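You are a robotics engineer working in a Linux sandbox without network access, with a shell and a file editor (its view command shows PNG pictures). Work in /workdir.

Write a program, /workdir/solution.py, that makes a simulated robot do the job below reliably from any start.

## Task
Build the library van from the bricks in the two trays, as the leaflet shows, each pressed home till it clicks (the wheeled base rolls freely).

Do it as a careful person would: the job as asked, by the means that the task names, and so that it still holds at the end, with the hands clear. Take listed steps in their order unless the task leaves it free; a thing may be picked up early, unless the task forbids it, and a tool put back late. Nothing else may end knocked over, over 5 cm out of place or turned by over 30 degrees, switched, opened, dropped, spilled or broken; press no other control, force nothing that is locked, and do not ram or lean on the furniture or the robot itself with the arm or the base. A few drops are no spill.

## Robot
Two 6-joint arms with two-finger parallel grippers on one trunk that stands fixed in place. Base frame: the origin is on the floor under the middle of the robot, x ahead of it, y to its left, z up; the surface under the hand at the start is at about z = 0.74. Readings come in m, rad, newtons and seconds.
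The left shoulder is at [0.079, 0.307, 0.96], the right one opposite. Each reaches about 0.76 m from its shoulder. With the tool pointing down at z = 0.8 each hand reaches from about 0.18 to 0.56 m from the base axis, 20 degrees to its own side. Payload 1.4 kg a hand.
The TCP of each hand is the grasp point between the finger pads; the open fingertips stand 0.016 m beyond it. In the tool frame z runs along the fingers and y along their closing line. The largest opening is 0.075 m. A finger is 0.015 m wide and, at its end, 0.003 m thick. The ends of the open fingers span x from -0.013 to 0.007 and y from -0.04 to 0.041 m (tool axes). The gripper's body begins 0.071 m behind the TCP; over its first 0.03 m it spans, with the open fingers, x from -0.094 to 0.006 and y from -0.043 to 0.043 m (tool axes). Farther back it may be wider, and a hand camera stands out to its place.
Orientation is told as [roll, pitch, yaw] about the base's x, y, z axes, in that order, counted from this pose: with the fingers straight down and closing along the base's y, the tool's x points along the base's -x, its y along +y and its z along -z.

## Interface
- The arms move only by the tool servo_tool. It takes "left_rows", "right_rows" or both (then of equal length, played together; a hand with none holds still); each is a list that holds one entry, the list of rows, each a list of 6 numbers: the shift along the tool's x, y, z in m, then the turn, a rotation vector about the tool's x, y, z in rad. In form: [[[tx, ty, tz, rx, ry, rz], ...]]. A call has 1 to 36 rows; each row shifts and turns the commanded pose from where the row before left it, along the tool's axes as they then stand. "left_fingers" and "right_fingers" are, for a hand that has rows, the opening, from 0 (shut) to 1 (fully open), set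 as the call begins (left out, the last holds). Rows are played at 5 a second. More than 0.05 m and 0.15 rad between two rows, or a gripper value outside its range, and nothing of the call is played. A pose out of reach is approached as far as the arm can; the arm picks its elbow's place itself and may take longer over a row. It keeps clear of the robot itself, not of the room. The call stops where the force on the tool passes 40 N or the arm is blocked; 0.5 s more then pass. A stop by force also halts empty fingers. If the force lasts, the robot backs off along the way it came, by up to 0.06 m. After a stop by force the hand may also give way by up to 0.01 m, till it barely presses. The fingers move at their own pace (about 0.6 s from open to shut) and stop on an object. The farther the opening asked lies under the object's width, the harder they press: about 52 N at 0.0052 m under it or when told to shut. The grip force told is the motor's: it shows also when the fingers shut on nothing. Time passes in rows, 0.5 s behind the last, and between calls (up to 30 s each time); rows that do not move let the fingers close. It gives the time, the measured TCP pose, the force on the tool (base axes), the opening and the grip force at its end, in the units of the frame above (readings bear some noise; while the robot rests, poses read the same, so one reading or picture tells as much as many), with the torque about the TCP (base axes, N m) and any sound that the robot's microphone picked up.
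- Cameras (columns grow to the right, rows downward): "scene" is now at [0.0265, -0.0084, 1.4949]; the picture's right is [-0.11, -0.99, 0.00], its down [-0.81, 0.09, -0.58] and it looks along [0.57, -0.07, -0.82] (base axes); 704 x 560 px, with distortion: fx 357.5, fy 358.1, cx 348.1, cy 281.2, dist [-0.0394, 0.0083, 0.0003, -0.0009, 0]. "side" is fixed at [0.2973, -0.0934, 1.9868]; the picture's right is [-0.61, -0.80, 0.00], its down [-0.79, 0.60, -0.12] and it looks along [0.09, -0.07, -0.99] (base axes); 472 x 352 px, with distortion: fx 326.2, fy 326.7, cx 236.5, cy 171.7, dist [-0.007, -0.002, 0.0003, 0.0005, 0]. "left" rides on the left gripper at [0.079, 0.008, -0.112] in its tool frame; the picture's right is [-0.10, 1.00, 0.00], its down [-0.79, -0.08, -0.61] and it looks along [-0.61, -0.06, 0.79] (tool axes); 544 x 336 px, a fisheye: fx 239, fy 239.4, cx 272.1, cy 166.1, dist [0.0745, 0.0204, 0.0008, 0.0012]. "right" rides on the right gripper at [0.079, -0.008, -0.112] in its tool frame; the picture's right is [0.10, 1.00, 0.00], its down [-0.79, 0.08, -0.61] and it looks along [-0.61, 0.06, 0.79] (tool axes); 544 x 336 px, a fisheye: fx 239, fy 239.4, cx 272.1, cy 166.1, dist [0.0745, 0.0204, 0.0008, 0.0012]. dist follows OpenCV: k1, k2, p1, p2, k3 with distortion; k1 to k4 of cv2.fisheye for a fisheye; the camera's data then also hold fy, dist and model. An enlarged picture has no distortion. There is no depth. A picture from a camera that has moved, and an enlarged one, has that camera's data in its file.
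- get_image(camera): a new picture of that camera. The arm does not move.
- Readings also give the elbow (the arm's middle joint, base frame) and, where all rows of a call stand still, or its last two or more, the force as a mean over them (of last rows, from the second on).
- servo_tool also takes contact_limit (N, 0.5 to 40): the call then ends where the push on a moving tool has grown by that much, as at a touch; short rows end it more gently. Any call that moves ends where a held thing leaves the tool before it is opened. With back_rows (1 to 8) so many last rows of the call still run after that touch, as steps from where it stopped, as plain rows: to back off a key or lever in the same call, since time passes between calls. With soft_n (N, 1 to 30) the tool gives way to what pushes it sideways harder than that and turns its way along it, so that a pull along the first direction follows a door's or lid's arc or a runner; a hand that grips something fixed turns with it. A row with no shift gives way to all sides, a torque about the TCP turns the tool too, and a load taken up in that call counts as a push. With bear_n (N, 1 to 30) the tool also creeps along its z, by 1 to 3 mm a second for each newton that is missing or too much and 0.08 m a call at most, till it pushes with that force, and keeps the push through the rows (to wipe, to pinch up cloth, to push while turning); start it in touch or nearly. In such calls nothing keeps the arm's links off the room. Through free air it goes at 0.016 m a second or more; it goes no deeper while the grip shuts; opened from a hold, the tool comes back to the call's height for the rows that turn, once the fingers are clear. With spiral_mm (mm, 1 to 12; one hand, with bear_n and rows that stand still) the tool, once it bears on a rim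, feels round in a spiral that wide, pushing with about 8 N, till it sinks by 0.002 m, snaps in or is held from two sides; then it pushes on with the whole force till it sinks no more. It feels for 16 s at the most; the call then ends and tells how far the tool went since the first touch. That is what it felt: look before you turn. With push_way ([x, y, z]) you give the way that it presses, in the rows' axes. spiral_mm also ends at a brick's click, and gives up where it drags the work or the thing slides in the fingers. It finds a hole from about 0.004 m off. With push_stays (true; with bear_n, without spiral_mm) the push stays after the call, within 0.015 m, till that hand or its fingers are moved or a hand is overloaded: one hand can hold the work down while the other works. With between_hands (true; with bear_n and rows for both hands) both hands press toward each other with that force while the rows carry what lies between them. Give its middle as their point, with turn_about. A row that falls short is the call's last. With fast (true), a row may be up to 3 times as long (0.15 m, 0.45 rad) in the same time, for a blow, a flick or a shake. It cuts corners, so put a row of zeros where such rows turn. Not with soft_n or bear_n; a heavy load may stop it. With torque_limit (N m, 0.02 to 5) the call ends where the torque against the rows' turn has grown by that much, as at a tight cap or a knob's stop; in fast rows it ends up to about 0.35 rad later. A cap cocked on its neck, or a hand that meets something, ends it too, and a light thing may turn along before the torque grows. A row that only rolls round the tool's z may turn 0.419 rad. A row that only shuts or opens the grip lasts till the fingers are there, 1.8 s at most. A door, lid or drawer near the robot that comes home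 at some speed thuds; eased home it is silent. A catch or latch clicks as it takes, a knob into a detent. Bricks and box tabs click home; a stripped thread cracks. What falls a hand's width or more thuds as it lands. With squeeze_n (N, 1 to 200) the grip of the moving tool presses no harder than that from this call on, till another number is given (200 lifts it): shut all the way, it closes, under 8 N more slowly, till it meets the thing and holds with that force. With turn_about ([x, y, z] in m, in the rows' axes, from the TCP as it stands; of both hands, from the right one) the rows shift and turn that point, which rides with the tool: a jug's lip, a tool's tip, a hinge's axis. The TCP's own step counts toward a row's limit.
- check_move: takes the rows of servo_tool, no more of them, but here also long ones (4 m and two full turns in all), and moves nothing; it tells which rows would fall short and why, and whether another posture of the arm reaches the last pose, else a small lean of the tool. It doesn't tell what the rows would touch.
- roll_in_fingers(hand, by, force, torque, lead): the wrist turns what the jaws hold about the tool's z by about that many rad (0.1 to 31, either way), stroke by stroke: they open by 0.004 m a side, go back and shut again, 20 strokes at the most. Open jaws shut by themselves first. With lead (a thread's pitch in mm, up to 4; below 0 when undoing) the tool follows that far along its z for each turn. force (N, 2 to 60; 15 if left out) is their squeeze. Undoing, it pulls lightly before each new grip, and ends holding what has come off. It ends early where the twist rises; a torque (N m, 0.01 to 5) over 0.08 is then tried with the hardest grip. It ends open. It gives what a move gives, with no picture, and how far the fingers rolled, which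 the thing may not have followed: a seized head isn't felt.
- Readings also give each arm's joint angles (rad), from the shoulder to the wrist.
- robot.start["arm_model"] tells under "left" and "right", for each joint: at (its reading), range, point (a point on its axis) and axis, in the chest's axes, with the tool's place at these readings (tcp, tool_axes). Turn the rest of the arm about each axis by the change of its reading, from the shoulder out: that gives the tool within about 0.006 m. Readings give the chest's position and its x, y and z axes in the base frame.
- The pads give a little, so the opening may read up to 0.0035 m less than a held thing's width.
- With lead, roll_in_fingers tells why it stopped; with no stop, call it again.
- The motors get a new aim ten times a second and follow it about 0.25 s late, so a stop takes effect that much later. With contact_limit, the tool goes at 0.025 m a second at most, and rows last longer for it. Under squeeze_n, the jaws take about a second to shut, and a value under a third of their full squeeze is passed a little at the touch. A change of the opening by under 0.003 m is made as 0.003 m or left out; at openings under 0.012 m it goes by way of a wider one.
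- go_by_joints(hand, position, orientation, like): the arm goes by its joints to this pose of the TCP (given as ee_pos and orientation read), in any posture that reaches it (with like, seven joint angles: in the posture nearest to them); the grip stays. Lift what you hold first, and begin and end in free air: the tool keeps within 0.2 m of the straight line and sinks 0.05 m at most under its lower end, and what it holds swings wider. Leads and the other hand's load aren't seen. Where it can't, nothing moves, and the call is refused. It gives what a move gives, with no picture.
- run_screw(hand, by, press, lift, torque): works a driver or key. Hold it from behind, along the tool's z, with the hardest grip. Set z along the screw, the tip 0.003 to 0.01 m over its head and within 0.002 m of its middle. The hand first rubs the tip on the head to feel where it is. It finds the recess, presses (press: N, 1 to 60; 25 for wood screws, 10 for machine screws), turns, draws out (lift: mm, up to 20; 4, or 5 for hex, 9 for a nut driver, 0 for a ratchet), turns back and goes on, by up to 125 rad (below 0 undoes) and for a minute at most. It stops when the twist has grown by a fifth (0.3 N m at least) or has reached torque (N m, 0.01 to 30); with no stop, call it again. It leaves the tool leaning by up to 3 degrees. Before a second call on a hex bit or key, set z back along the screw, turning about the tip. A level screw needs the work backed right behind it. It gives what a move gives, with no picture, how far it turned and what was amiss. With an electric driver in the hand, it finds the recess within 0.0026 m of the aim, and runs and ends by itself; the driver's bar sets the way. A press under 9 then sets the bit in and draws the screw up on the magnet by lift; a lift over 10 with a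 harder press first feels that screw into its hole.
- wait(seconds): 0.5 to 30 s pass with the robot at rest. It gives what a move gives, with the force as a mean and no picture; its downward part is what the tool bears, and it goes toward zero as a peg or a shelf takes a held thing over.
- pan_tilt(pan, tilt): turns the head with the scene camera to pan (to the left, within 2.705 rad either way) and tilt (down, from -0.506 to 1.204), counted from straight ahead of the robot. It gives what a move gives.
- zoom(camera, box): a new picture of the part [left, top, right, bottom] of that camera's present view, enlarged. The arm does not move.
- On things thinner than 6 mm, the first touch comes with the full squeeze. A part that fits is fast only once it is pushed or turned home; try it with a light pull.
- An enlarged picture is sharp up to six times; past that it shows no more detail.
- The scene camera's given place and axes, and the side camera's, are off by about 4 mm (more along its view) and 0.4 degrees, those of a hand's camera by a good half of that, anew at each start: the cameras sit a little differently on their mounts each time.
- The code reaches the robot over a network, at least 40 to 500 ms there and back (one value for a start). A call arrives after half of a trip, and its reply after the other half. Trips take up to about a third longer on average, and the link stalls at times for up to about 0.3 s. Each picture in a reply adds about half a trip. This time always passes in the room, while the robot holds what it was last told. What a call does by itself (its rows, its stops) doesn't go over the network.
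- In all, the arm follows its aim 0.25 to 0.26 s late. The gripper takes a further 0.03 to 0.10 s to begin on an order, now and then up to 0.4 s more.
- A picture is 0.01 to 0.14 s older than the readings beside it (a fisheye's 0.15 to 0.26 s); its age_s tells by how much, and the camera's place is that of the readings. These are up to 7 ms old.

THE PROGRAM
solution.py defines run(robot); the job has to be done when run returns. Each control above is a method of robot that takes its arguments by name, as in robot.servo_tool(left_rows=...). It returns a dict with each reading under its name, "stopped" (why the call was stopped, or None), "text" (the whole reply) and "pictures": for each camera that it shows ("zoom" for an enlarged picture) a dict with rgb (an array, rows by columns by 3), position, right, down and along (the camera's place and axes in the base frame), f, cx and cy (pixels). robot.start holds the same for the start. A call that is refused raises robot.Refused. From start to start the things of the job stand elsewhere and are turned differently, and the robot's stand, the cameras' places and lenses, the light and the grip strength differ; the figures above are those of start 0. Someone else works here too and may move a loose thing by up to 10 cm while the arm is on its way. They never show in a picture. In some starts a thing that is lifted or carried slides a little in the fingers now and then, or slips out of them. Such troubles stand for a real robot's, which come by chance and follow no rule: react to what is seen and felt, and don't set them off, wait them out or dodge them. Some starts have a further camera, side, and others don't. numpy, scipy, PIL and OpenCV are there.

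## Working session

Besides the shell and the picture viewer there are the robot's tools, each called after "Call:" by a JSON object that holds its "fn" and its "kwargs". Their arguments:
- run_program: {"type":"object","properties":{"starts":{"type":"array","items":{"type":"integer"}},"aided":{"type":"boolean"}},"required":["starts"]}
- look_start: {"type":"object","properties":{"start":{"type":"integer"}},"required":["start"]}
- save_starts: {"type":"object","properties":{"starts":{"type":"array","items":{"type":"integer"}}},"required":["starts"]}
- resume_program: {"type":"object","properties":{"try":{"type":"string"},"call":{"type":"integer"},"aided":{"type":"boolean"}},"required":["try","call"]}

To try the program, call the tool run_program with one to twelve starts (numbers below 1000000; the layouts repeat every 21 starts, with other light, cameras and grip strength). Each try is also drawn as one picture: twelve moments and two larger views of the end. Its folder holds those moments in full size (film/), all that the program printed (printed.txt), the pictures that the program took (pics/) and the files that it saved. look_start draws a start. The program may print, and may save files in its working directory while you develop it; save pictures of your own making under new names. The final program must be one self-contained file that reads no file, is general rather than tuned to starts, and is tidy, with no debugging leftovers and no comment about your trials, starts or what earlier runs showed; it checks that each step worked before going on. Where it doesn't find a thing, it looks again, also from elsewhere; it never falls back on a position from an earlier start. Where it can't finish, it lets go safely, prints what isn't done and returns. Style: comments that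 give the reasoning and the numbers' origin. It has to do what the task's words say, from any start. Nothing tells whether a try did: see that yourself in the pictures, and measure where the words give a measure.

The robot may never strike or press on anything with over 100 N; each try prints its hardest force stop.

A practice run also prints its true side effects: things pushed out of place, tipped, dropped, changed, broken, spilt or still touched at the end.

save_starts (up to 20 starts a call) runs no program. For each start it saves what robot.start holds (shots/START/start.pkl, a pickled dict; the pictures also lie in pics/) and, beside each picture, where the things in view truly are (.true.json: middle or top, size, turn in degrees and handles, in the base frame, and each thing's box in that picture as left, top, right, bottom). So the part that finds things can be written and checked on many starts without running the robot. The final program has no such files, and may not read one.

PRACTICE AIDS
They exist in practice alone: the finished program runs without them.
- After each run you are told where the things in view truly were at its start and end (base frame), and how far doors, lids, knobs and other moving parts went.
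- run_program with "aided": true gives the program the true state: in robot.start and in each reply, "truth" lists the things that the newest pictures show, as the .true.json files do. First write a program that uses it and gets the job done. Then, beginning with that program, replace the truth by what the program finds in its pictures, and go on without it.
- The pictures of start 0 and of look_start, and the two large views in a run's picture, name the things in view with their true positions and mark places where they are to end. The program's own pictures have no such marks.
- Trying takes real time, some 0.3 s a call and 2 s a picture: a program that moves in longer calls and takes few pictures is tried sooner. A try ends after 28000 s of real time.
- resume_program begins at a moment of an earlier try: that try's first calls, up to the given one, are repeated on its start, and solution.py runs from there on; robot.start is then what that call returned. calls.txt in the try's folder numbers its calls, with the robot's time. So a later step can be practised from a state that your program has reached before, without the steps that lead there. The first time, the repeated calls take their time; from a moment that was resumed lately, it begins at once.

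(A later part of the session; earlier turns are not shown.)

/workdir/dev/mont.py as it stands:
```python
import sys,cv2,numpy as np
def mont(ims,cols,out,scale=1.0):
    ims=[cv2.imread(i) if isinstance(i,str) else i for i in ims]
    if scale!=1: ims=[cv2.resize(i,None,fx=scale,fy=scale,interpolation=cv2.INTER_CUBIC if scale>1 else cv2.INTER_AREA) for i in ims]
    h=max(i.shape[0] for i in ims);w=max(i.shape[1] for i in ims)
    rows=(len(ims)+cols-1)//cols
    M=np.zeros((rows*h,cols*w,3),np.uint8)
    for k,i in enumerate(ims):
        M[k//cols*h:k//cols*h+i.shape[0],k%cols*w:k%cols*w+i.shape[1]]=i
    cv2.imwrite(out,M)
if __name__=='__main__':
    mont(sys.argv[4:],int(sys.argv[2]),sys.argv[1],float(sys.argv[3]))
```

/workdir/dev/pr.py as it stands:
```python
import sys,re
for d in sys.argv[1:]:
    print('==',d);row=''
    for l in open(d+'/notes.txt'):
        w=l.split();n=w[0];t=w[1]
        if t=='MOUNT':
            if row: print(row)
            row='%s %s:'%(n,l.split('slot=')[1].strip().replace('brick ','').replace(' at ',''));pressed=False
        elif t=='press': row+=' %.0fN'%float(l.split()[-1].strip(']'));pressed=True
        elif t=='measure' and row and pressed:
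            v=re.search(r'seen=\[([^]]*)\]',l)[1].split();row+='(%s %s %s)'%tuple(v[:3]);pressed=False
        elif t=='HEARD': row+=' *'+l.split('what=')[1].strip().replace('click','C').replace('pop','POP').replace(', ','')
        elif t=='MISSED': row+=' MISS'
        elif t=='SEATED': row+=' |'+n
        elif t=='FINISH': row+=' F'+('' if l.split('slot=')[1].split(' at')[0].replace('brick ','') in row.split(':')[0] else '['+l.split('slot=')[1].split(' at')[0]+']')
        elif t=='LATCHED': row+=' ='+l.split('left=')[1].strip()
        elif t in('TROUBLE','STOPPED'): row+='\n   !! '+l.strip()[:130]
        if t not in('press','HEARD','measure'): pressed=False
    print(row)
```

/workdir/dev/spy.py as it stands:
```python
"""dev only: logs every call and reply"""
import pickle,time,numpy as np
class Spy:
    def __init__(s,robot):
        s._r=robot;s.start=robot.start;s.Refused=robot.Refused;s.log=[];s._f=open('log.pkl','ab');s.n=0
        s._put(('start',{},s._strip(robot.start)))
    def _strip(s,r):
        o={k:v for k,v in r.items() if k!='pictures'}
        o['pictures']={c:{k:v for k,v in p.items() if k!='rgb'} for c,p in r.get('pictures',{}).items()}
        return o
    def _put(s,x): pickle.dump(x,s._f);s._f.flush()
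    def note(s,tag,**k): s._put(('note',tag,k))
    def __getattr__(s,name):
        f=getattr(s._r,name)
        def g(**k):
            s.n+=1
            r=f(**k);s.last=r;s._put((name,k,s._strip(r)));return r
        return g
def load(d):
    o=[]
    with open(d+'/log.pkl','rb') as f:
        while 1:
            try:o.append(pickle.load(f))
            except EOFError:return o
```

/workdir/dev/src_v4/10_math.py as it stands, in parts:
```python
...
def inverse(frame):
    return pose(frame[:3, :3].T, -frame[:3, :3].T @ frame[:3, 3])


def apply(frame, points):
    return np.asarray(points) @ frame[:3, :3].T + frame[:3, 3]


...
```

```bash
cd /workdir && awk '$1>=286 && $1<=365' runs/031_start75/notes.txt | grep -vE " travel | ck " | cut -c1-170; python dev/mont.py dev/m1.png 4 0.7 runs/031_start75/fits/{0299,0301,0341,0343,0350,0644,0659}.jpg runs/031_start68/fits/0072.jpg 2>&1 | tail -1; ls runs/031_start75/fits | awk '$1>"0290" && $1<"0352"' | tr '\n' ' '
```

```text
287 measure seen=[-2.5 1.1 9.4 0.5 0.8 0.0] scores=[0.54 0.591] van=[-0.0 -0.1 0.0 -0.0 -0.0 -0.0] force=[-0.6 0 -0.7]
287   land at at=[0.0 0.5 3.8 0.3 -0.0 0.0] promise=0.978
289 HEARD what=click
289   press n=9 force=[-3.8 -0.6 10.4]
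290 measure seen=[0.0 0.3 -0.2 0.0 -0.3 0.1] scores=[0.516 0.577] van=[0.2 2.3 -2.1 0.4 0.1 -0.1] force=[-3.8 -0.6 10.4]
293 measure seen=[0.0 0.4 -0.3 0.0 -0.4 0.0] scores=[0.538 0.579] van=[0.4 -0.0 0.1 -0.0 -0.0 0.0] force=[1.1 -0.9 0.5]
293 SEATED spot=[0.0411 0.509] view=[0.0006 -1]
294 HEARD what=pop
296 locate hand=right part=black base score=0.331 miss=[7.6 -1.4 1.9 -0.8 -0.3 0.7]
296 FINISH slot=red brick 1x2 at (-2.5, 0) at=[0.0 0.0 39.6 127.3 -127.3 -0.0] opening=0.013
298 locate hand=right part=black base score=0.331 miss=[-0.6 0.6 0.0 0.2 -0.1 -0.0]
298   over miss=[1.44 0.458 -23.6]
300 locate hand=right part=black base score=0.338 miss=[1.6 0.1 0.5 0.0 -0.3 0.1]
300   over miss=[-1.34 0.0187 -9.38]
303   press n=9 force=[-0.2 0 2.6]
304   press n=21 force=[-1.4 0.5 1.1]
305   press n=33 force=[0.4 0.4 2.4]
308 FINISH slot=teal slope 2x4 at (3, 0) at=[-8.0 0.0 39.5 180.0 -0.0 0.0] opening=0.013
310 locate hand=right part=black base score=0.301 miss=[-2.1 0.2 -0.1 0.5 0.4 -0.2]
310   over miss=[1.76 -0.138 -23.1]
312 locate hand=right part=black base score=0.281 miss=[2.0 0.7 -0.3 0.3 -0.6 0.0]
312   over miss=[-1.84 0.689 -10.6]
314 locate hand=right part=black base score=0.267 miss=[0.9 -0.4 0.4 -0.2 -0.0 0.1]
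314   over miss=[-1.28 0.813 -9.37]
317   press n=27 force=[-1.9 -0.8 27.3]
318   press n=30 force=[-3 -1.7 27.8]
319   press n=33 force=[-0.5 -0.5 31]
322 FINISH slot=teal brick 2x4 at (1, 0) at=[0.0 0.0 39.5 127.3 -127.3 -0.0] opening=0.013
324 locate hand=right part=black base score=0.367 miss=[3.3 -0.1 -0.3 -0.3 0.5 0.4]
324   over miss=[-4.15 1.1 -23.8]
326 locate hand=right part=black base score=0.351 miss=[-2.0 -0.1 0.2 -0.0 0.1 -0.3]
326   over miss=[1.44 0.862 -10.2]
329   press n=27 force=[-2.8 -0.5 26.7]
330   press n=30 force=[-0.6 0 28.6]
331   press n=33 force=[0.7 1.5 30.5]
334 FINISH slot=teal brick 2x4 at (-2, -1) at=[0.0 -8.0 39.5 180.0 -0.0 0.0] opening=0
336 locate hand=right part=black base score=0.339 miss=[-1.0 -0.4 -0.2 -0.1 -0.3 0.2]
336   over miss=[1.72 -0.755 -24.2]
338 locate hand=right part=black base score=0.352 miss=[-1.5 0.2 0.7 0.1 -0.1 -0.1]
338   over miss=[1.64 -1.38 -9.62]
340 locate hand=right part=black base score=0.341 miss=[0.1 0.6 -0.7 0.1 -0.1 -0.0]
340   over miss=[-0.191 0.819 -9.85]
343 HEARD what=pop
343   press n=27 force=[2.4 0.5 9.3]
344   press n=30 force=[0.3 -0.8 12.1]
345   press n=33 force=[2.5 0.9 14.4]
348 FINISH slot=teal brick 2x4 at (-2, 1) at=[0.0 8.0 39.5 180.0 -0.0 0.0] opening=0
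350 locate hand=right part=black base score=0.0209 miss=[-3.8 -7.8 -2.8 -0.5 0.2 -0.8]
350 TROUBLE what=the black base is not where it was
362 SURVEY missing=[] lying=[]
362 PICK hand=right part=black base cost=0 reach=0.401
364 locate hand=right part=black base score=0.49 miss=[-2.2 -0.5 1.1 -0.2 0.2 0.3]

0290.jpg 0293.jpg 0296.jpg 0298.jpg 0300.jpg 0310.jpg 0312.jpg 0314.jpg 0324.jpg 0326.jpg 0336.jpg 0338.jpg 0340.jpg 0350.jpg 
```

```bash
cd /workdir && python dev/mont.py dev/m1.png 4 0.6 runs/031_start75/fits/{0293,0296,0300,0340,0350,0364,0644}.jpg runs/031_start68/fits/0072.jpg 2>&1 | tail -1
```

```text
(no output)
```

View /workdir/dev/m1.png

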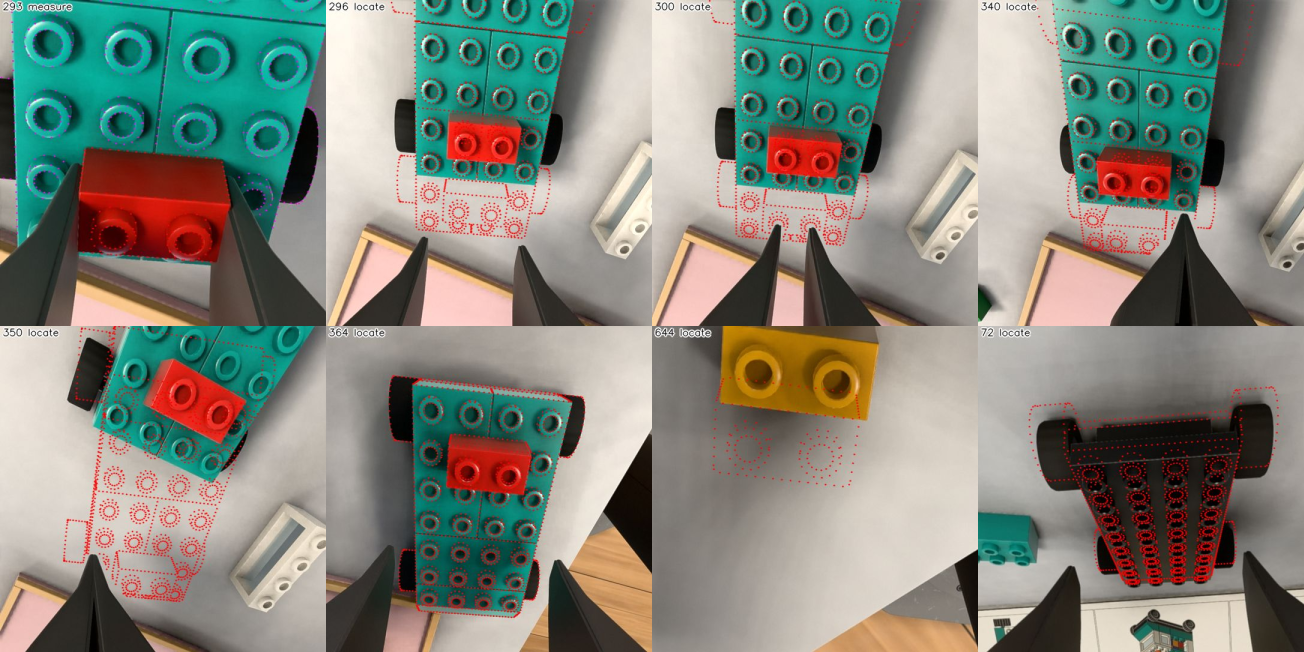

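```bash
cd /workdir && cat dev/util.py | head -40; cat > dev/v1.py <<'E'
import sys; sys.path.insert(0,'/workdir/dev')
from spy import load
L=[x for x in load(sys.argv[1]) if x[0]!='note']
for n,(name,k,r) in enumerate(L):
    if r.get('heard') or 'heard' in r.get('text',''): print(n,name,r.get('time'),r.get('heard'))
for n in map(int,sys.argv[2:]):
    name,k,r=L[n];print(n,name,{a:(len(v[0]) if 'rows' in a else v) for a,v in k.items()},r.get('time'),[r.get('right_'+x) for x in('ee_pos','contact_force','grip_width')])
E
python dev/v1.py runs/031_start75 288 289 291 292 294 295; python dev/v1.py runs/031_start69
```

```text
import glob,json,os
from lib import *
import lib
from spy import load
from mont import mont
def picdata(png):
    d=json.load(open(png[:-4]+'.json'));d['rgb']=cv2.imread(png)[:,:,::-1].copy();return d
def draw(pic,items,screens=None,im=None,up=1):
    im=cv2.resize(pic.rgb[:,:,::-1].copy(),None,fx=up,fy=up,interpolation=cv2.INTER_CUBIC) if im is None else im
    for k,(shape,frame) in enumerate(items):
        e=visible_edges(pic,shape,frame,screens)
        for u in pic.project(apply(frame,e[:,:3]))[0]:
            cv2.circle(im,(int(((u[0]+.5)*up-.5)*16),int(((u[1]+.5)*up-.5)*16)),14,[(0,0,255),(255,0,255),(255,100,0)][k%3],-1,cv2.LINE_AA,4)
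    return im
def txt(im,s,p=(4,16),c=(0,0,0)):
    cv2.putText(im,s,p,0,.5,(255,255,255),3,cv2.LINE_AA);cv2.putText(im,s,p,0,.5,c,1,cv2.LINE_AA);return im
def ts(T): 
    t=twist_of(T);return np.r_[t[:3]*1e3,t[3:]/DEG].round(2)
118 servo_tool 244.8 click
174 servo_tool 341.4 click
218 servo_tool 421.8 click
246 servo_tool 486.1 click
289 servo_tool 567.4 click
294 servo_tool 573.8 pop
343 servo_tool 677.5 pop
384 servo_tool 777.6 click
288 servo_tool {'right_rows': 8} 564.3 [[0.4154, -0.1559, 0.8146], [-2.2, -1.2, 2.1], 0.0309]
289 servo_tool {'right_rows': 12} 567.4 [[0.415, -0.1563, 0.81], [-3.8, -0.6, 10.4], 0.0309]
291 servo_tool {'right_rows': 4} 569.7 [[0.4157, -0.1555, 0.811], [-1.6, -0.1, 2.9], 0.0309]
292 servo_tool {'right_rows': 4} 571.2 [[0.4154, -0.1552, 0.8115], [1.1, -0.9, 0.5], 0.0309]
294 servo_tool {'right_rows': 4, 'right_fingers': 0.5186666666666667} 573.8 [[0.4157, -0.1543, 0.8136], [0.8, 0.9, 0.2], 0.0389]
295 servo_tool {'right_rows': 10} 576.6 [[0.4143, -0.1561, 0.8572], [0.6, 0.0, -0.6], 0.0389]
```

```bash
cd /workdir && awk '$1>=253 && $1<=272' runs/031_start75/notes.txt | grep -vE " travel | ck " | cut -c1-170; cat > dev/v2.py <<'E'
import sys,pickle; sys.path.insert(0,'/workdir/dev')
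from util import *
def keeps(d):
    with open(d+'/keep.pkl','rb') as f:
        while 1:
            try: yield pickle.load(f)
            except EOFError: return
if __name__=='__main__':
  for d in sys.argv[1:]:
    L=[x for x in load(d) if x[0]!='note'];K={k['n']:k for k in keeps(d) if k['tag']=='measure'};row=[]
    for l in open(d+'/notes.txt'):
        if ' SEATED' in l:
            n=int(l.split()[0]);k=K[n];kind,_,_,tool,op=k['keep'];h='left' if 'left_rows' in L[n+1][1] else 'right'
            tip=apply(inverse(k['frames'][0])@tool,(0,0,FINGERTIP))
            m=max(i for i in range(n) if L[i][0]=='servo_tool')
            mv=np.array(L[n+1][2][h+'_ee_pos'])-L[m][2][h+'_ee_pos']
            row.append('%s%s %.1f/%.1f'%(kind[0],kind[-3::2],tip[2]*1e3,mv[2]*1e3))
    print(d[-2:],' '.join(row))
E
python dev/v2.py runs/031_start{75,71,73,65,77,64,66,67}
```

```text
253 locate hand=right part=black base score=0.561 miss=[0.2 0.9 -0.2 -0.0 -0.9 -0.0]
253 LATCHED left=0
253 PICK hand=right part=red brick 1x2 cost=0.15 reach=0.492
255 locate hand=right part=red brick 1x2 score=0.58 miss=[-1.1 -0.8 -0.8 0.2 -0.4 -0.1]
257 locate hand=right part=red brick 1x2 score=0.554 miss=[0.7 2.1 0.3 0.4 0.3 0.5]
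257   above miss=[1.2 3.3 -25.2 0.1 0.3 0.4] room=7
259 locate hand=right part=red brick 1x2 score=0.554 miss=[-0.8 -1.3 0.1 0.1 0.1 -0.1]
259   above miss=[-0.7 -0.4 -25.7 -0.1 0.2 -0.1] room=7
260   at grip miss=[-0.1 -0.2 1.4 -0.4 0.1 0.0] force=[2.6 2.4 0.4]
261   shut miss=[-0.1 -0.2 1.4 -0.4 0.1 0.0] force=[2.4 2.2 -0.2] opening=0.031
263 hold score=0.443 miss=[0.1 -0.2 -0.4 0.2 -0.5 -0.1] opening=0.0309 hold=[-0.9 0.0 22.8 -127.2 127.2 -0.1]
263 MOUNT slot=red brick 1x2 at (-2.5, 0)
266 hold score=0.559 miss=[0.0 -0.1 0.1 -0.1 0.1 0.1] opening=0.0309 hold=[-0.7 -0.1 23.2 -127.0 126.7 0.2]
267 locate hand=right part=black base score=0.614 miss=[2.7 -2.1 0.6 -0.1 -0.1 0.4]
269 measure seen=[-7.3 -4.0 21.2 -1.0 1.8 1.3] scores=[0.521 0.613] van=[-1.2 -0.9 0.6 -0.2 0.3 -0.1] force=[1 -0.1 -1]
271 measure seen=[-8.2 -1.9 22.0 -0.5 2.3 1.2] scores=[0.519 0.618] van=[-0.9 -0.0 0.3 -0.0 -0.0 -0.2] force=[0.2 0.3 -0.9]
75 b24 8.4/0.2 b24 6.5/0.1 b24 9.1/0.0 s24 9.9/0.1 b12 7.1/2.1Traceback (most recent call last):
  File "/workdir/dev/v2.py", line 13, in <module>
    n=int(l.split()[0]);k=K[n];kind,_,_,tool,op=k['keep'];h='left' if 'left_rows' in L[n+1][1] else 'right'
                          ~^^^
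KeyError: 1085
```

```bash
cd /workdir && sed -i 's/k=K\[n\];/k=K[max(i for i in K if i<=n)];/' dev/v2.py && python dev/v2.py runs/031_start{71,73,65,77,64,66,67}; python - <<'E'
import sys; sys.path.insert(0,'/workdir/dev')
from spy import load
L=[x for x in load('runs/031_start75') if x[0]!='note']
for n in (286,288,289,291,292,294,295): print(n,L[n][2]['right_joint angles'],L[n][2]['right_torque'],L[n][2]['right_grasp_force'])
E
python dev/mont.py dev/m1.png 3 0.8 runs/031_start75/pics/{287,290,293}_zoom.png
```

```text
71 b24 8.0/0.2 b24 9.5/0.1 b24 11.5/0.3 s24 9.1/0.1 b12 8.9/0.0 b12 9.9/0.0 b12 9.0/0.1 b12 9.9/0.0 b12 9.1/0.0 b12 6.8/-0.1 w12 21.4/0.0 w12 21.6/0.0 w14 21.2/0.1 w14 20.9/0.4 p24 3.5/0.8 p24 3.9/0.2 p34 3.3/0.2 s22 9.9/0.1 r11 9.8/0.1 s22 8.2/0.0
73 b24 9.3/0.7 b24 9.5/0.1 b24 9.8/0.6 s24 9.5/0.1 b12 7.3/0.5 b12 8.8/0.3 b12 8.3/0.0 b12 9.9/0.0 b12 8.6/-0.1 b12 8.4/0.1 w12 21.0/0.0 w12 20.8/0.0 w14 25.1/0.0 w14 20.0/0.1 p24 4.4/0.0 p24 4.6/0.0 p34 4.1/0.3 s22 8.3/0.0 r11 9.4/3.2 s22 7.8/0.0
65 b24 9.6/0.0 b24 8.1/-0.4 b24 9.3/0.0 s24 8.3/0.0 b12 9.5/0.0 b12 9.1/0.0 b12 8.3/0.0 b12 9.9/0.0 b12 8.7/0.0 b12 9.0/0.0 w12 20.6/0.0 w12 20.8/0.1 w14 19.9/0.8 w14 23.3/0.0 p24 3.0/0.1 p24 6.9/0.0 p34 2.6/0.8 s22 8.3/0.1 r11 9.5/0.1 s22 9.0/0.0
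77 b24 8.1/0.1 b24 10.5/0.1 b24 9.2/0.1 s24 9.7/0.0 b12 9.4/0.0 b12 8.7/0.1 b12 9.5/0.0 b12 9.8/0.0 b12 9.4/0.0 b12 9.2/0.1 w12 21.7/0.1 w12 20.9/0.0 w14 21.5/0.0 w14 21.2/0.0 p24 4.1/0.0 p24 4.3/0.1 p34 3.4/0.6 s22 8.6/0.5 r11 8.2/1.1 s22 7.0/1.3
64 b24 8.9/0.1 b24 10.0/0.0 b24 8.4/0.1 s24 9.5/0.2 b12 8.4/-0.1 b12 9.1/0.0 b12 9.1/0.0 b12 9.6/0.0 b12 9.1/-0.1 b12 9.0/0.0 w12 20.0/0.0 w12 21.7/-0.1 w14 20.3/0.5 w14 20.9/0.1 p24 3.4/-0.1 p24 3.2/0.1 p34 2.4/0.1 s22 7.7/0.1 r11 9.7/0.0 s22 9.7/0.0
66 b24 8.1/0.0 b24 9.4/0.1 b24 7.7/0.0 s24 8.9/0.1 b12 9.3/-0.2 b12 8.1/0.1 b12 8.3/0.1 b12 8.5/0.0 b12 8.7/-0.1 b12 9.9/0.1 w12 19.3/0.0 w12 20.9/0.1 w14 19.5/0.0 w14 21.2/0.1 p24 2.6/0.1 p24 7.5/0.0 p34 2.3/0.3 s22 9.7/0.1 r11 10.9/0.0 s22 10.1/0.1
67 b24 7.9/0.0 b24 8.9/0.1 b24 10.2/0.0 s24 8.7/0.0 b12 9.2/0.0 b12 8.6/0.0 b12 9.7/0.1 b12 8.8/0.1 b12 10.1/0.0 b12 8.7/0.0 w12 22.9/0.0 w12 20.8/0.0 w14 22.2/0.1 w14 21.7/-0.1 p24 2.2/0.0 p24 2.2/0.0 p34 1.6/0.5 s22 8.7/0.0 r11 9.3/0.1 s22 7.6/0.1
286 [0.269, 0.578, 0.0, 1.728, 0.803, 1.559, 1.339] [0.01, 0.04, 0.03] 53.9
288 [0.269, 0.597, 0.0, 1.73, 0.803, 1.559, 1.339] [-0.02, -0.02, 0.02] 53.6
289 [0.267, 0.609, 0.0, 1.73, 0.796, 1.559, 1.339] [-0.05, -0.08, -0.08] 53.9
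291 [0.267, 0.606, 0.0, 1.73, 0.798, 1.555, 1.339] [0.0, -0.21, -0.03] 54.0
292 [0.267, 0.606, 0.0, 1.73, 0.798, 1.553, 1.339] [-0.01, -0.14, 0.0] 54.6
294 [0.267, 0.6, 0.0, 1.728, 0.799, 1.548, 1.339] [0.05, 0.03, 0.0] 0.1
295 [0.264, 0.525, 0.0, 1.656, 0.949, 1.548, 1.337] [0.01, -0.02, -0.04] 0.0[ WARN:0@0.013] global loadsave.cpp:275 findDecoder imread_('runs/031_start75/pics/287_zoom.png'): can't open/read file: check file path/integrity
[ WARN:0@0.013] global loadsave.cpp:275 findDecoder imread_('runs/031_start75/pics/290_zoom.png'): can't open/read file: check file path/integrity
Traceback (most recent call last):
  File "/workdir/dev/mont.py", line 12, in <module>
    mont(sys.argv[4:],int(sys.argv[2]),sys.argv[1],float(sys.argv[3]))
    ~~~~^^^^^^^^^^^^^^^^^^^^^^^^^^^^^^^^^^^^^^^^^^^^^^^^^^^^^^^^^^^^^^
  File "/workdir/dev/mont.py", line 4, in mont
    if scale!=1: ims=[cv2.resize(i,None,fx=scale,fy=scale,interpolation=cv2.INTER_CUBIC if scale>1 else cv2.INTER_AREA) for i in ims]
                      ~~~~~~~~~~^^^^^^^^^^^^^^^^^^^^^^^^^^^^^^^^^^^^^^^^^^^^^^^^^^^^^^^^^^^^^^^^^^^^^^^^^^^^^^^^^^^^^^^
cv2.error: OpenCV(4.12.0) /io/opencv/modules/imgproc/src/resize.cpp:4208: error: (-215:Assertion failed) !ssize.empty() in function 'resize'
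```

View /workdir/dev/m1.png

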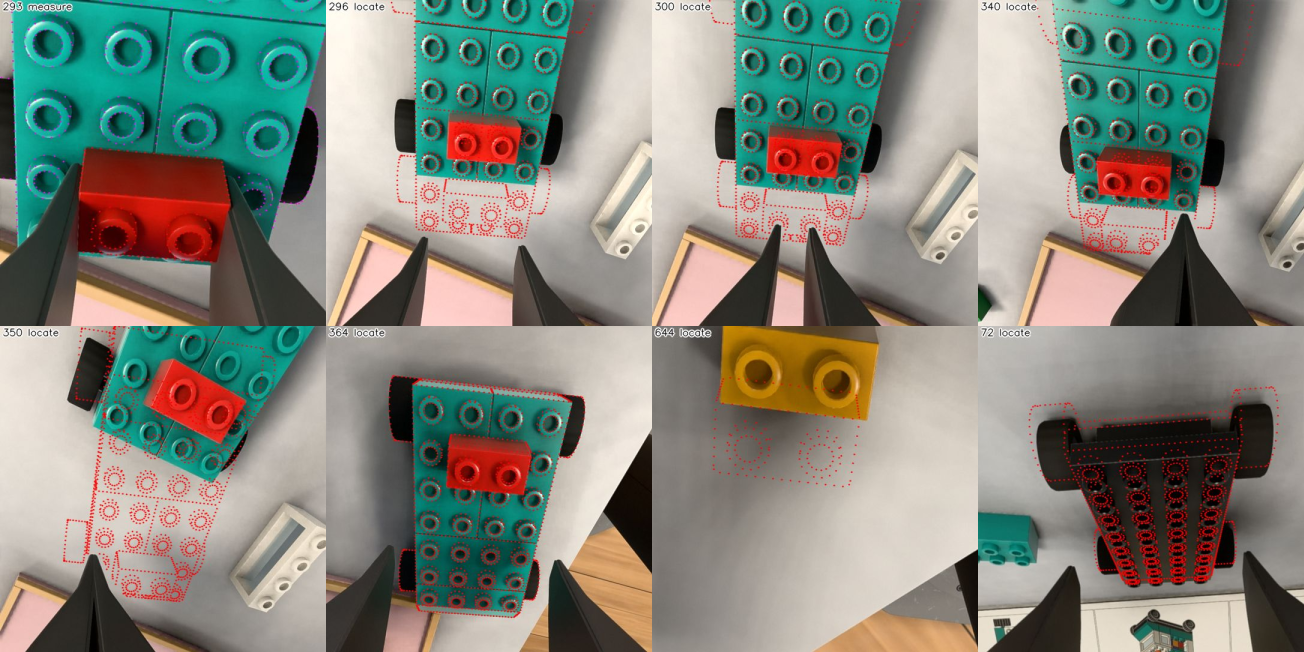

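```bash
cd /workdir && python dev/pr.py runs/031_start73 | cut -c1-330; for s in 71 64 65 66 77 73; do echo == $s; grep -B1 "TROUBLE" runs/031_start$s/notes.txt | grep -E "locate|measure" | cut -c1-170; done; grep -c MISSED runs/031_*/notes.txt | tr '\n' ' '; grep PULL runs/031_*/notes.txt; ls runs/031_start75/pics | head -3
```

```text
== runs/031_start73
73 teal 2x4(-2, -1): *C 28N(-0.4 -0.0 -0.3) |103 =0
132 teal 2x4(-2, 1): 27N(0.1 0.1 0.1) |161 F *C 30N =0
207 teal 2x4(1, 0):
   !! 239 STOPPED why=stopped in row 9 (left hand): the force on the tool passed its limit at 40 N (the readings are from after the stop 4N(-0.0 -0.5 -0.1) |243 F *C 28N =0
   !! 272 TROUBLE what=the teal slope 2x4 is not where it was
292 teal slope 2x4(3, 0): *C 27N(0.2 -0.1 -0.2) |313 =0
327 red 1x2(-2.5, 0): 12N(0.0 0.7 3.0) *C 15N(-0.0 0.7 -0.6) |384 *POPPOPPOP F *C 12N *C 22N 32N F[teal slope 2x4] 28N 29N 33N F[teal brick 2x4] 28N 29N 32N F[teal brick 2x4] 29N 30N 34N F[teal brick 2x4] *C 28N =0
460 yellow 1x2(-1.5, 0): 11N(0.1 -0.2 -0.0) |483 F *C 12N =0
529 blue 1x2(-0.5, 0): 10N(0.1 -0.0 -0.1) |570 F *C 13N =0
614 green 1x2(-2.5, 0): *C 9N(-0.1 -0.5 -0.8) |634 =0
   !! 654 TROUBLE what=the purple brick 1x2 lies otherwise than was thought
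683 purple 1x2(-1.5, 0): *C 9N(-0.1 -0.4 -0.9) |968 =0
981 orange 1x2(-0.5, 0): *C 10N(0.1 -0.4 -0.4) |1000 =0
1032 white window 1x2(1, -1.5): 9N(0.3 0.8 -0.4) |1078 F *C 13N =0
1123 white window 1x2(1, 1.5): *C 8N(0.4 -0.1 -0.4) |1152 =0 *POP
1185 white window 1x4(2.5, 0): 14N(-0.0 -0.8 -1.2) |1241 F *C 16N 26N 32N F[white window 1x2] 9N 23N 32N F[white window 1x2] *C 11N =0
1308 white window 1x4(-3.5, 0): 16N(-0.1 -0.5 0.2) |1331 F *C 18N =0
1358 teal plate 2x4(-2, -1): *C 18N(-0.0 0.3 -0.3) |1385 =0
1401 teal plate 2x4(-2, 1): *C 16N(-0.1 0.1 -0.5) |1424 =0
1457 white plate 3x4(1.5, 0): *C 26N(0.0 -0.2 -0.5) |1494 =0
1507 yellow slope 2x2(-1, 0): *C 16N(0.2 0.2 0.5) |1532 =0
1563 orange round 1x1(1.5, -0.5): 7N(0.9 -0.7 1.6) 10N(0.9 -0.7 1.6) 16N(0.8 -0.7 1.6) MISS 8N(1.2 -1.1 1.5) *C 9N(2.0 -0.8 -2.9) |1628 =0
1658 yellow slope 2x2(-3, 0): *C 16N(-0.1 0.1 0.6) |1683 =0
== 71
181 locate hand=left part=teal brick 2x4 score=0.0165 miss=[12.0 15.4 4.9 -0.1 -0.0 4.1]
931 locate hand=left part=white window 1x4 score=0.243 miss=[1.4 -4.5 -1.8 -1.0 1.0 0.3]
947 locate hand=left part=white window 1x4 score=0.225 miss=[-30.0 1.5 -0.7 -0.2 -2.2 -0.7]
961 locate hand=left part=white window 1x4 score=0.273 miss=[-3.4 -1.1 -3.5 0.4 0.6 0.1]
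== 64
185 locate hand=right part=teal brick 2x4 score=0.393 miss=[-16.5 -35.0 -2.0 -0.6 2.0 146.9]
206 measure seen=[8.9 -4.4 9.2 -1.0 -1.5 0.5] scores=[0.578 0.0779] van=[1.0 0.3 -1.4 0.2 -0.1 -1.6] force=[-0.5 -0.4 -0.1]
417 locate hand=left part=yellow brick 1x2 score=0.203 miss=[-3.0 -28.7 5.2 1.0 0.0 -9.7]
== 65
195 locate hand=left part=teal brick 2x4 score=0.414 miss=[-4.4 8.8 0.9 0.6 -0.7 -165.0]
391 locate hand=left part=blue brick 1x2 score=0.0085 miss=[-3.4 15.0 3.2 -0.1 0.1 7.4]
== 66
652 locate hand=left part=orange brick 1x2 score=0.0155 miss=[15.8 14.0 3.1 0.1 -0.1 -8.1]
== 77
143 locate hand=right part=teal brick 2x4 score=0.0252 miss=[-18.9 15.7 2.2 -0.0 0.2 -0.9]
== 73
272 locate hand=left part=teal slope 2x4 score=0.171 miss=[5.2 -29.4 4.0 1.7 0.3 6.6]
654 locate hand=right part=purple brick 1x2 score=0.667 miss=[15.5 -0.8 6.3 -11.6 -120.9 122.0]
runs/031_start64/notes.txt:0 runs/031_start65/notes.txt:3 runs/031_start66/notes.txt:0 runs/031_start67/notes.txt:0 runs/031_start68/notes.txt:0 runs/031_start69/notes.txt:0 runs/031_start71/notes.txt:4 runs/031_start73/notes.txt:1 runs/031_start75/notes.txt:0 runs/031_start77/notes.txt:1 000_left.json
000_left.png
000_right.json
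```

```bash
cd /workdir && awk '$1>=637 && $1<=690' runs/031_start73/notes.txt | grep -E "PICK|PUT|TROUB|hold|locate" | cut -c1-170; awk '$1>=690 && $1<=968' runs/031_start73/notes.txt | grep "land at" | sed 's/   land at at=//; s/promise=//' | awk 'NR<=36' | cut -c1-60 | paste - - -; python dev/mont.py dev/m1.png 4 0.6 runs/031_start73/fits/{0639,0647,0654}.jpg runs/031_start71/fits/{0931,0947,0961}.jpg runs/031_start64/fits/{0204,0206}.jpg; ls runs/031_start73/fits | awk '$1>"0636" && $1<"0660"' | tr '\n' ' '
```

```text
637 locate hand=left part=black base score=0.426 miss=[0.0 0.2 -0.2 0.1 0.0 -0.0]
637 PICK hand=right part=purple brick 1x2 cost=5.64 reach=0.646
640 locate hand=right part=purple brick 1x2 score=0.549 miss=[-2.0 3.0 0.4 -0.9 -0.5 -2.4]
642 locate hand=right part=purple brick 1x2 score=0.508 miss=[1.9 -2.4 0.9 -0.5 0.1 0.6]
644 locate hand=right part=purple brick 1x2 score=0.53 miss=[0.3 1.2 -1.5 0.3 -0.2 -0.1]
648 hold score=0.535 miss=[1.0 -5.7 -1.9 18.8 -5.0 1.2] opening=0.0312 hold=[11.1 -0.0 19.0 -101.3 -101.3 41.2]
648 PUT hand=right part=purple brick 1x2 at=[350.0 0.0 740.0 -0.0 -0.0 -165.0]
650 hold score=0.472 miss=[-0.8 0.1 -0.0 -0.0 0.3 -1.1] opening=0.031 hold=[8.4 1.0 24.4 -89.1 -90.6 59.8]
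654 locate hand=right part=purple brick 1x2 score=0.667 miss=[15.5 -0.8 6.3 -11.6 -120.9 122.0]
654 TROUBLE what=the purple brick 1x2 lies otherwise than was thought
654 PICK hand=left part=purple brick 1x2 cost=1.5 reach=0.405
657 locate hand=left part=purple brick 1x2 score=0.561 miss=[-1.2 -1.0 -4.7 -0.3 0.5 -0.0]
659 locate hand=left part=purple brick 1x2 score=0.465 miss=[-1.6 0.2 -0.7 0.1 0.6 0.2]
661 locate hand=left part=purple brick 1x2 score=0.494 miss=[-0.2 -0.1 -0.7 -0.1 -0.1 0.0]
663 locate hand=left part=purple brick 1x2 score=0.493 miss=[0.4 -0.2 0.2 -0.0 0.1 -0.1]
668 hold score=0.495 miss=[-0.1 0.1 0.2 0.0 -0.3 0.0] opening=0.0312 hold=[-4.0 0.0 19.8 101.0 101.0 41.6]
668 PUT hand=left part=purple brick 1x2 at=[349.2 -0.8 740.8 -5.3 2.0 -43.5]
670 hold score=0.503 miss=[0.1 -0.1 0.4 -0.1 0.2 0.0] opening=0.0312 hold=[-3.8 -0.1 19.7 101.1 100.8 41.3]
674 locate hand=left part=purple brick 1x2 score=0.561 miss=[0.8 -0.6 1.1 0.6 1.0 -10.2]
674 PICK hand=left part=purple brick 1x2 cost=0.347 reach=0.419
677 locate hand=left part=purple brick 1x2 score=0.659 miss=[-3.3 1.2 -1.2 0.1 -0.6 1.9]
679 locate hand=left part=purple brick 1x2 score=0.596 miss=[0.5 0.9 0.8 -0.2 -0.1 0.3]
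683 hold score=0.516 miss=[0.0 0.4 -0.3 0.4 -0.1 -0.0] opening=0.0308 hold=[1.7 0.0 24.4 127.1 -127.1 -0.4]
686 hold score=0.421 miss=[0.1 -0.4 -0.9 0.8 -0.4 0.2] opening=0.0308 hold=[1.4 -0.0 24.7 -127.3 -127.3 -0.2]
687 locate hand=left part=black base score=0.438 miss=[-1.6 0.7 0.5 0.2 0.2 1.6]
693[4.0 -4.1 3.8 -0.9 -1.2 1.1] 2.96e-22	695[0.1 -1.7 3.8 -0.1 -0.5 1.1] 0.015	697[0.2 -1.7 3.8 0.2 -0.5 1.1] 0.0107
699[0.2 -1.7 3.8 0.5 -0.5 1.1] 0.0117	701[1.7 -1.5 3.8 0.9 -0.7 1.1] 7.74e-05	703[-0.5 -1.6 3.8 1.4 -0.2 1.1] 0.00906
710[5.0 -3.7 3.8 -0.9 -0.9 1.1] 2.84e-22	712[-0.2 -1.5 3.8 -0.1 0.0 1.1] 0.0268	714[0.6 -1.7 3.8 0.2 -0.2 1.1] 0.0036
716[-2.8 -1.7 3.8 0.7 0.7 1.1] 5.37e-10	718[2.0 -1.4 3.8 1.0 -0.4 1.0] 2.03e-05	720[0.5 -1.6 3.8 1.5 0.0 1.1] 0.00915
727[4.1 -3.4 3.8 -1.2 -1.4 1.1] 2.75e-21	729[-2.2 -1.7 3.8 -0.3 -0.0 1.1] 2.39e-06	731[-1.2 -1.8 3.8 0.1 -0.3 1.1] 0.000204
733[0.3 -1.8 3.8 0.6 -0.8 1.0] 0.00779	735[0.1 -1.7 3.8 1.1 -0.7 1.0] 0.0168	742[6.5 -3.4 3.8 -0.6 -1.4 1.1] 2.84e-22
744[-0.3 -1.6 3.8 0.2 0.0 1.1] 0.0153	746[0.2 -1.7 3.8 0.4 -0.1 1.1] 0.0127	748[0.2 -1.8 3.8 0.8 -0.1 1.1] 0.0074
750[0.7 -1.6 3.8 1.0 -0.2 1.1] 0.00359	752[1.2 -1.4 3.8 1.1 -0.3 1.0] 0.000859	754[1.4 -1.3 3.8 1.2 -0.3 1.0] 0.000328
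756[-0.1 -1.5 3.8 1.3 -0.0 0.8] 0.0447	763[4.3 -4.0 3.8 -0.6 -1.5 0.5] 2.85e-22	765[-1.3 -1.4 3.8 0.2 -0.4 0.5] 0.00049
767[-1.0 -1.5 3.8 0.2 -0.4 0.4] 0.00193	769[1.5 -1.3 3.8 0.2 -1.0 0.4] 0.000214	771[0.3 -1.3 3.8 0.3 -0.8 0.2] 0.0562
773[-0.6 -1.4 3.8 0.3 -0.6 0.1] 0.0155	775[-0.2 -1.2 3.8 0.4 -0.7 -0.1] 0.102	777[0.7 -1.3 3.8 0.4 -1.0 -0.3] 0.0113
779[0.9 -1.1 3.8 0.5 -1.0 -0.6] 0.00651	781[-0.5 -1.2 3.8 0.7 -0.7 -0.7] 0.0527	783[0.9 -1.3 3.8 0.9 -1.1 -1.1] 0.00345
0637.jpg 0640.jpg 0642.jpg 0644.jpg 0648.jpg 0650.jpg 0654.jpg 0657.jpg 0659.jpg [ WARN:0@0.011] global loadsave.cpp:275 findDecoder imread_('runs/031_start73/fits/0639.jpg'): can't open/read file: check file path/integrity
[ WARN:0@0.011] global loadsave.cpp:275 findDecoder imread_('runs/031_start73/fits/0647.jpg'): can't open/read file: check file path/integrity
Traceback (most recent call last):
  File "/workdir/dev/mont.py", line 12, in <module>
    mont(sys.argv[4:],int(sys.argv[2]),sys.argv[1],float(sys.argv[3]))
    ~~~~^^^^^^^^^^^^^^^^^^^^^^^^^^^^^^^^^^^^^^^^^^^^^^^^^^^^^^^^^^^^^^
  File "/workdir/dev/mont.py", line 4, in mont
    if scale!=1: ims=[cv2.resize(i,None,fx=scale,fy=scale,interpolation=cv2.INTER_CUBIC if scale>1 else cv2.INTER_AREA) for i in ims]
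                      ~~~~~~~~~~^^^^^^^^^^^^^^^^^^^^^^^^^^^^^^^^^^^^^^^^^^^^^^^^^^^^^^^^^^^^^^^^^^^^^^^^^^^^^^^^^^^^^^^
cv2.error: OpenCV(4.12.0) /io/opencv/modules/imgproc/src/resize.cpp:4208: error: (-215:Assertion failed) !ssize.empty() in function 'resize'
```

```bash
cd /workdir && python - <<'E'
import sys,re; sys.path.insert(0,'/workdir/dev')
from spy import load
L=[x for x in load('runs/031_start73') if x[0]!='note']
for l in open('runs/031_start73/notes.txt'):
    n=int(l.split()[0])
    if ' measure' in l and (688<n<712 or 770<n<790 or 950<n<968): print(n,re.sub(r'(seen|scores|van|force)=','',l.split('measure ')[1].strip()),L[n-1][2].get('left_joint angles',[0]*7)[3:])
E
python dev/mont.py dev/m1.png 4 0.6 runs/031_start73/fits/{0650,0697,0703}.jpg runs/031_start71/fits/{0931,0947,0961}.jpg runs/031_start64/fits/0206.jpg; awk '$1>=196 && $1<=225' runs/031_start64/notes.txt | grep -vE " travel | ck " | cut -c1-150
```

```text
689 [7.0 -3.9 31.4 -0.8 -1.8 -1.1] [0.371 0.392] [-0.2 0.5 1.5 0.1 -0.1 0.0] [-0.4 -0.1 -0.7] [1.677, 0.96, 1.522, -1.415]
691 [5.2 -3.9 31.8 -0.9 -1.9 1.1] [0.39 0.395] [0.5 -0.3 0.4 -0.0 -0.0 -0.1] [-1.2 0.6 0.1] [1.681, 0.958, 1.52, -1.379]
693 [5.9 -4.2 8.9 -1.0 -2.0 1.1] [0.314 0.373] [-0.2 -0.6 -1.0 -0.2 0.0 -0.0] [1.8 0.5 -0.2] [1.728, 0.876, 1.52, -1.379]
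695 [2.1 -1.8 9.1 -0.2 -1.3 1.1] [0.316 0.369] [-0.3 0.2 -0.1 -0.0 0.1 -0.0] [-0.5 0.6 0.6] [1.728, 0.892, 1.534, -1.379]
697 [2.2 -1.9 9.2 0.1 -1.4 1.1] [0.321 0.377] [-1.4 -0.1 -0.1 -0.0 0.1 -0.0] [1.8 0.3 0] [1.728, 0.892, 1.541, -1.379]
699 [2.3 -1.9 9.4 0.4 -1.4 1.1] [0.326 0.365] [-0.7 -0.0 0.0 -0.0 -0.1 -0.0] [2.9 -1.2 -0.2] [1.728, 0.892, 1.545, -1.379]
701 [4.0 -1.7 9.9 0.8 -1.7 1.1] [0.303 0.373] [-1.2 -0.4 -0.0 -0.1 0.0 -0.0] [1.2 -0.3 0.3] [1.728, 0.887, 1.552, -1.379]
703 [1.9 -1.8 10.1 1.3 -1.2 1.1] [0.348 0.369] [-1.5 0.3 0.2 0.1 -0.0 0.0] [0.8 -0.5 -0.1] [1.728, 0.895, 1.559, -1.379]
706 [8.3 -4.5 33.4 -0.9 -1.9 0.9] [0.414 0.394] [-0.5 0.4 0.6 0.3 -0.1 0.2] [-0.7 -0.8 -0.5] [1.669, 0.963, 1.52, -1.393]
708 [5.7 -3.7 30.7 -0.8 -1.5 1.1] [0.375 0.391] [0.4 0.0 -0.2 -0.0 0.0 -0.1] [1.4 -0.2 -1.1] [1.677, 0.96, 1.52, -1.391]
710 [7.2 -3.8 9.6 -1.0 -1.8 1.1] [0.327 0.383] [-0.0 0.2 -0.2 -0.1 0.0 -0.0] [-1 1.1 -0.7] [1.719, 0.881, 1.52, -1.391]
771 [1.8 -1.4 7.8 0.2 -1.4 0.2] [0.33 0.378] [0.0 -0.4 0.0 -0.1 -0.0 0.1] [-0.9 0 -0.6] [1.742, 0.88, 1.541, -1.426]
773 [0.9 -1.4 7.7 0.3 -1.2 0.1] [0.332 0.368] [0.1 0.2 -0.0 0.0 -0.1 0.1] [-1.3 1.7 -0.8] [1.742, 0.883, 1.541, -1.426]
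775 [1.3 -1.3 7.9 0.4 -1.4 -0.1] [0.337 0.365] [-0.2 0.5 -0.0 0.0 -0.0 0.2] [0.9 -0.2 -0.4] [1.742, 0.88, 1.543, -1.426]
777 [2.2 -1.4 7.8 0.4 -1.6 -0.3] [0.36 0.368] [-0.4 0.3 0.2 0.0 0.1 0.2] [1.1 1.1 -0.5] [1.742, 0.876, 1.545, -1.426]
779 [2.5 -1.2 8.1 0.5 -1.7 -0.6] [0.343 0.374] [0.0 0.3 -0.2 -0.0 -0.0 0.3] [0.8 0.3 -1.2] [1.742, 0.874, 1.546, -1.426]
781 [1.1 -1.3 8.0 0.7 -1.4 -0.7] [0.338 0.379] [-0.2 -0.1 0.1 -0.0 0.1 0.1] [1 -0.1 -1.3] [1.742, 0.88, 1.55, -1.426]
783 [2.6 -1.4 8.2 0.8 -1.8 -1.1] [0.289 0.374] [-0.3 0.6 0.1 0.0 -0.1 0.4] [0.6 0.2 -1.2] [1.742, 0.873, 1.552, -1.426]
785 [2.0 -1.3 8.4 0.9 -1.7 -1.3] [0.343 0.375] [-0.3 -0.2 -0.1 -0.0 0.0 0.1] [-1 1.5 0.4] [1.742, 0.876, 1.555, -1.426]
788 [6.2 -3.0 33.8 0.3 -1.6 0.5] [0.338 0.392] [-0.3 0.1 -0.0 0.2 -0.2 0.3] [1.4 0.2 0.6] [1.663, 0.969, 1.538, -1.395]
952 [3.4 -0.7 10.6 -0.1 -1.3 0.7] [0.337 0.356] [-0.0 -0.1 0.0 0.0 -0.0 0.0] [0.4 1.7 -0.9] [1.682, 0.897, 1.529, -1.241]
954 [1.5 -0.5 10.5 0.0 -0.9 0.7] [0.355 0.35] [0.2 0.1 0.0 0.0 -0.0 -0.0] [1.2 -0.7 -1] [1.682, 0.904, 1.527, -1.241]
956 [2.9 -0.5 10.6 0.1 -1.3 0.8] [0.367 0.356] [-0.0 0.0 0.1 -0.0 0.0 -0.0] [1.9 0.2 -0.6] [1.681, 0.899, 1.529, -1.241]
958 [0.9 -0.6 10.5 -0.0 -0.8 0.8] [0.347 0.346] [0.3 0.1 -0.0 0.0 -0.1 0.0] [0.9 -0.5 -0.1] [1.681, 0.906, 1.525, -1.241]
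960 [3.3 -1.1 10.5 -0.1 -1.4 0.8] [0.374 0.36] [-0.0 -0.2 -0.1 -0.1 0.0 -0.0] [0.5 -0.6 -0.5] [1.681, 0.897, 1.525, -1.241]
962 [2.8 -1.0 10.5 -0.0 -1.4 0.8] [0.327 0.352] [0.0 0.0 0.0 0.0 0.0 0.0] [-0.3 0.7 -0.8] [1.681, 0.899, 1.525, -1.241]
965 [-0.1 -0.4 -0.9 -0.2 0.1 0.9] [0.325 0.372] [-0.3 -0.7 -0.1 -0.1 0.5 -0.0] [-0.8 0 9.1] [1.682, 0.894, 1.524, -1.241]
197 hold score=0.531 miss=[0.0 0.2 -0.3 0.3 -0.1 0.2] opening=0.0626 hold=[-0.9 0.0 25.2 -127.3 127.3 -0.0]
197 MOUNT slot=teal brick 2x4 at (1, 0)
199 hold score=0.577 miss=[-0.1 0.1 0.1 0.0 0.1 -0.0] opening=0.0626 hold=[-1.1 -0.0 25.5 127.4 127.0 0.4]
200 locate hand=right part=black base score=0.285 miss=[1.9 0.7 0.9 0.0 -0.0 -0.1]
202 measure seen=[7.3 -7.0 31.9 -1.5 -1.2 -1.4] scores=[0.566 0.164] van=[-1.4 0.8 1.0 0.5 0.3 0.2] force=[-1.3 -0.2 -0.3]
204 measure seen=[7.9 -5.4 31.9 -1.2 -1.6 -1.1] scores=[0.571 0.141] van=[-0.5 -0.3 -0.2 -0.1 -0.0 -0.1] force=[-1 -1.1 -0.1]
206 measure seen=[8.9 -4.4 9.2 -1.0 -1.5 0.5] scores=[0.578 0.0779] van=[1.0 0.3 -1.4 0.2 -0.1 -1.6] force=[-0.5 -0.4 -0.1]
206 TROUBLE what=the teal brick 2x4 or the van is not where it was
207 PUT hand=right part=teal brick 2x4 at=[466.0 -390.0 746.0 0.0 0.0 165.0]
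210 hold score=0.539 miss=[0.1 -0.1 -0.1 -0.2 -0.0 0.0] opening=0.0626 hold=[-1.0 -0.1 25.4 -127.4 -127.2 -0.6]
211   down miss=[0.5 -0.6 0.3 0.0 -0.1 0.0] force=[-1.7 -0.6 0.8]
214 locate hand=right part=teal brick 2x4 score=0.635 miss=[-0.4 -0.1 -0.7 0.2 0.2 0.1]
224 SURVEY missing=[] lying=[]
224 PICK hand=right part=teal plate 2x4 cost=0 reach=0.384
```

View /workdir/dev/m1.png

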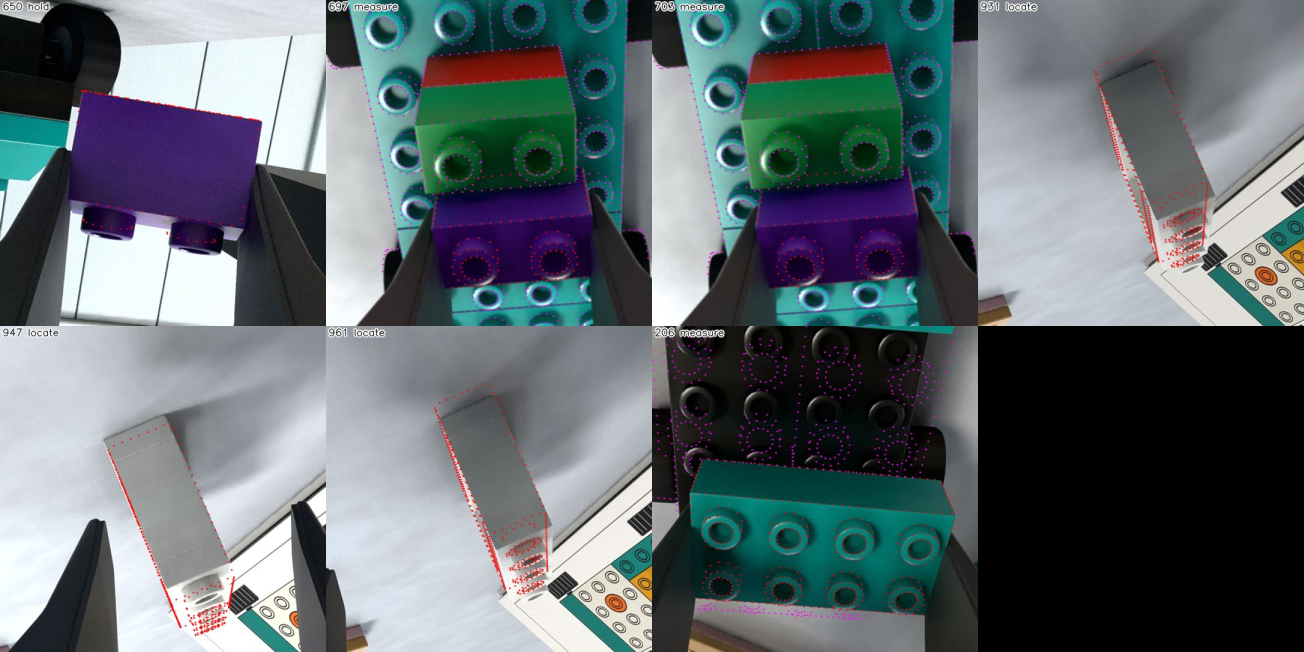

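```bash
cd /workdir && ls runs/031_start68/pics | grep zoom.png | head -12 | tr '\n' ' '; grep -l "keep.pkl" dev/*.py; cat dev/k1.py | head -20
```

```text
006_zoom.png 007_zoom.png 008_zoom.png 009_zoom.png 010_zoom.png 011_zoom.png 012_zoom.png 013_zoom.png 014_zoom.png 016_zoom.png 019_zoom.png 021_zoom.png dev/lib.py
dev/slides.py
dev/t2.py
dev/v2.py
import sys,time,pickle,glob; sys.path.insert(0,'/workdir/dev')
from util import *
outline = box_points(box_corners((-0.08, -0.047, 5 * MM), (0.08, 0.047, 6 * MM)), 0.01)
for f in sorted(glob.glob('/workdir/dev/surveys/*.pkl'),key=lambda f:int(f.split('/')[-1][:-4])%21):
    fu,parts=pickle.load(open(f,'rb'));fixed=Obstacles(fu.solids);best={}
    for side in(1,-1):
        sh=np.array([0.0625,0.307*side])
        for x in np.arange(.24,.52,.01):
          for y in np.arange(-.45,.451,.01):
            reach=np.hypot(x-sh[0],y-sh[1])
            if not .28<reach<.47: continue
            for dev in(0,10,-10,20,-20,30,-30):
                k=('tray' if fu.level((x,y))>TABLE else 'table',abs(dev))
                if k[0]=='table' and abs(y)>.2: k=('wide',abs(dev))
                if k in best and best[k][0]<reach: continue
                site=flat(x,y,TABLE,math.atan2(y-sh[1],x-sh[0])+math.pi/2+dev*DEG);P=apply(site,outline)
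                if P[:,0].min()<fu.front+.02 or fixed.distance(P).min()<5*MM: continue
                best[k]=(reach,x,y)
    print(int(f.split('/')[-1][:-4])%21,'front %.3f'%fu.front,'trays',[(t[0][:2,3].round(2).tolist(),t[1].round(3).tolist()) for t in fu.trays],' | '.join('%s%d %.3f'%(*k,v[0]) for k,v in sorted(best.items()) if k[0]=='table' or k[1]==0))
```

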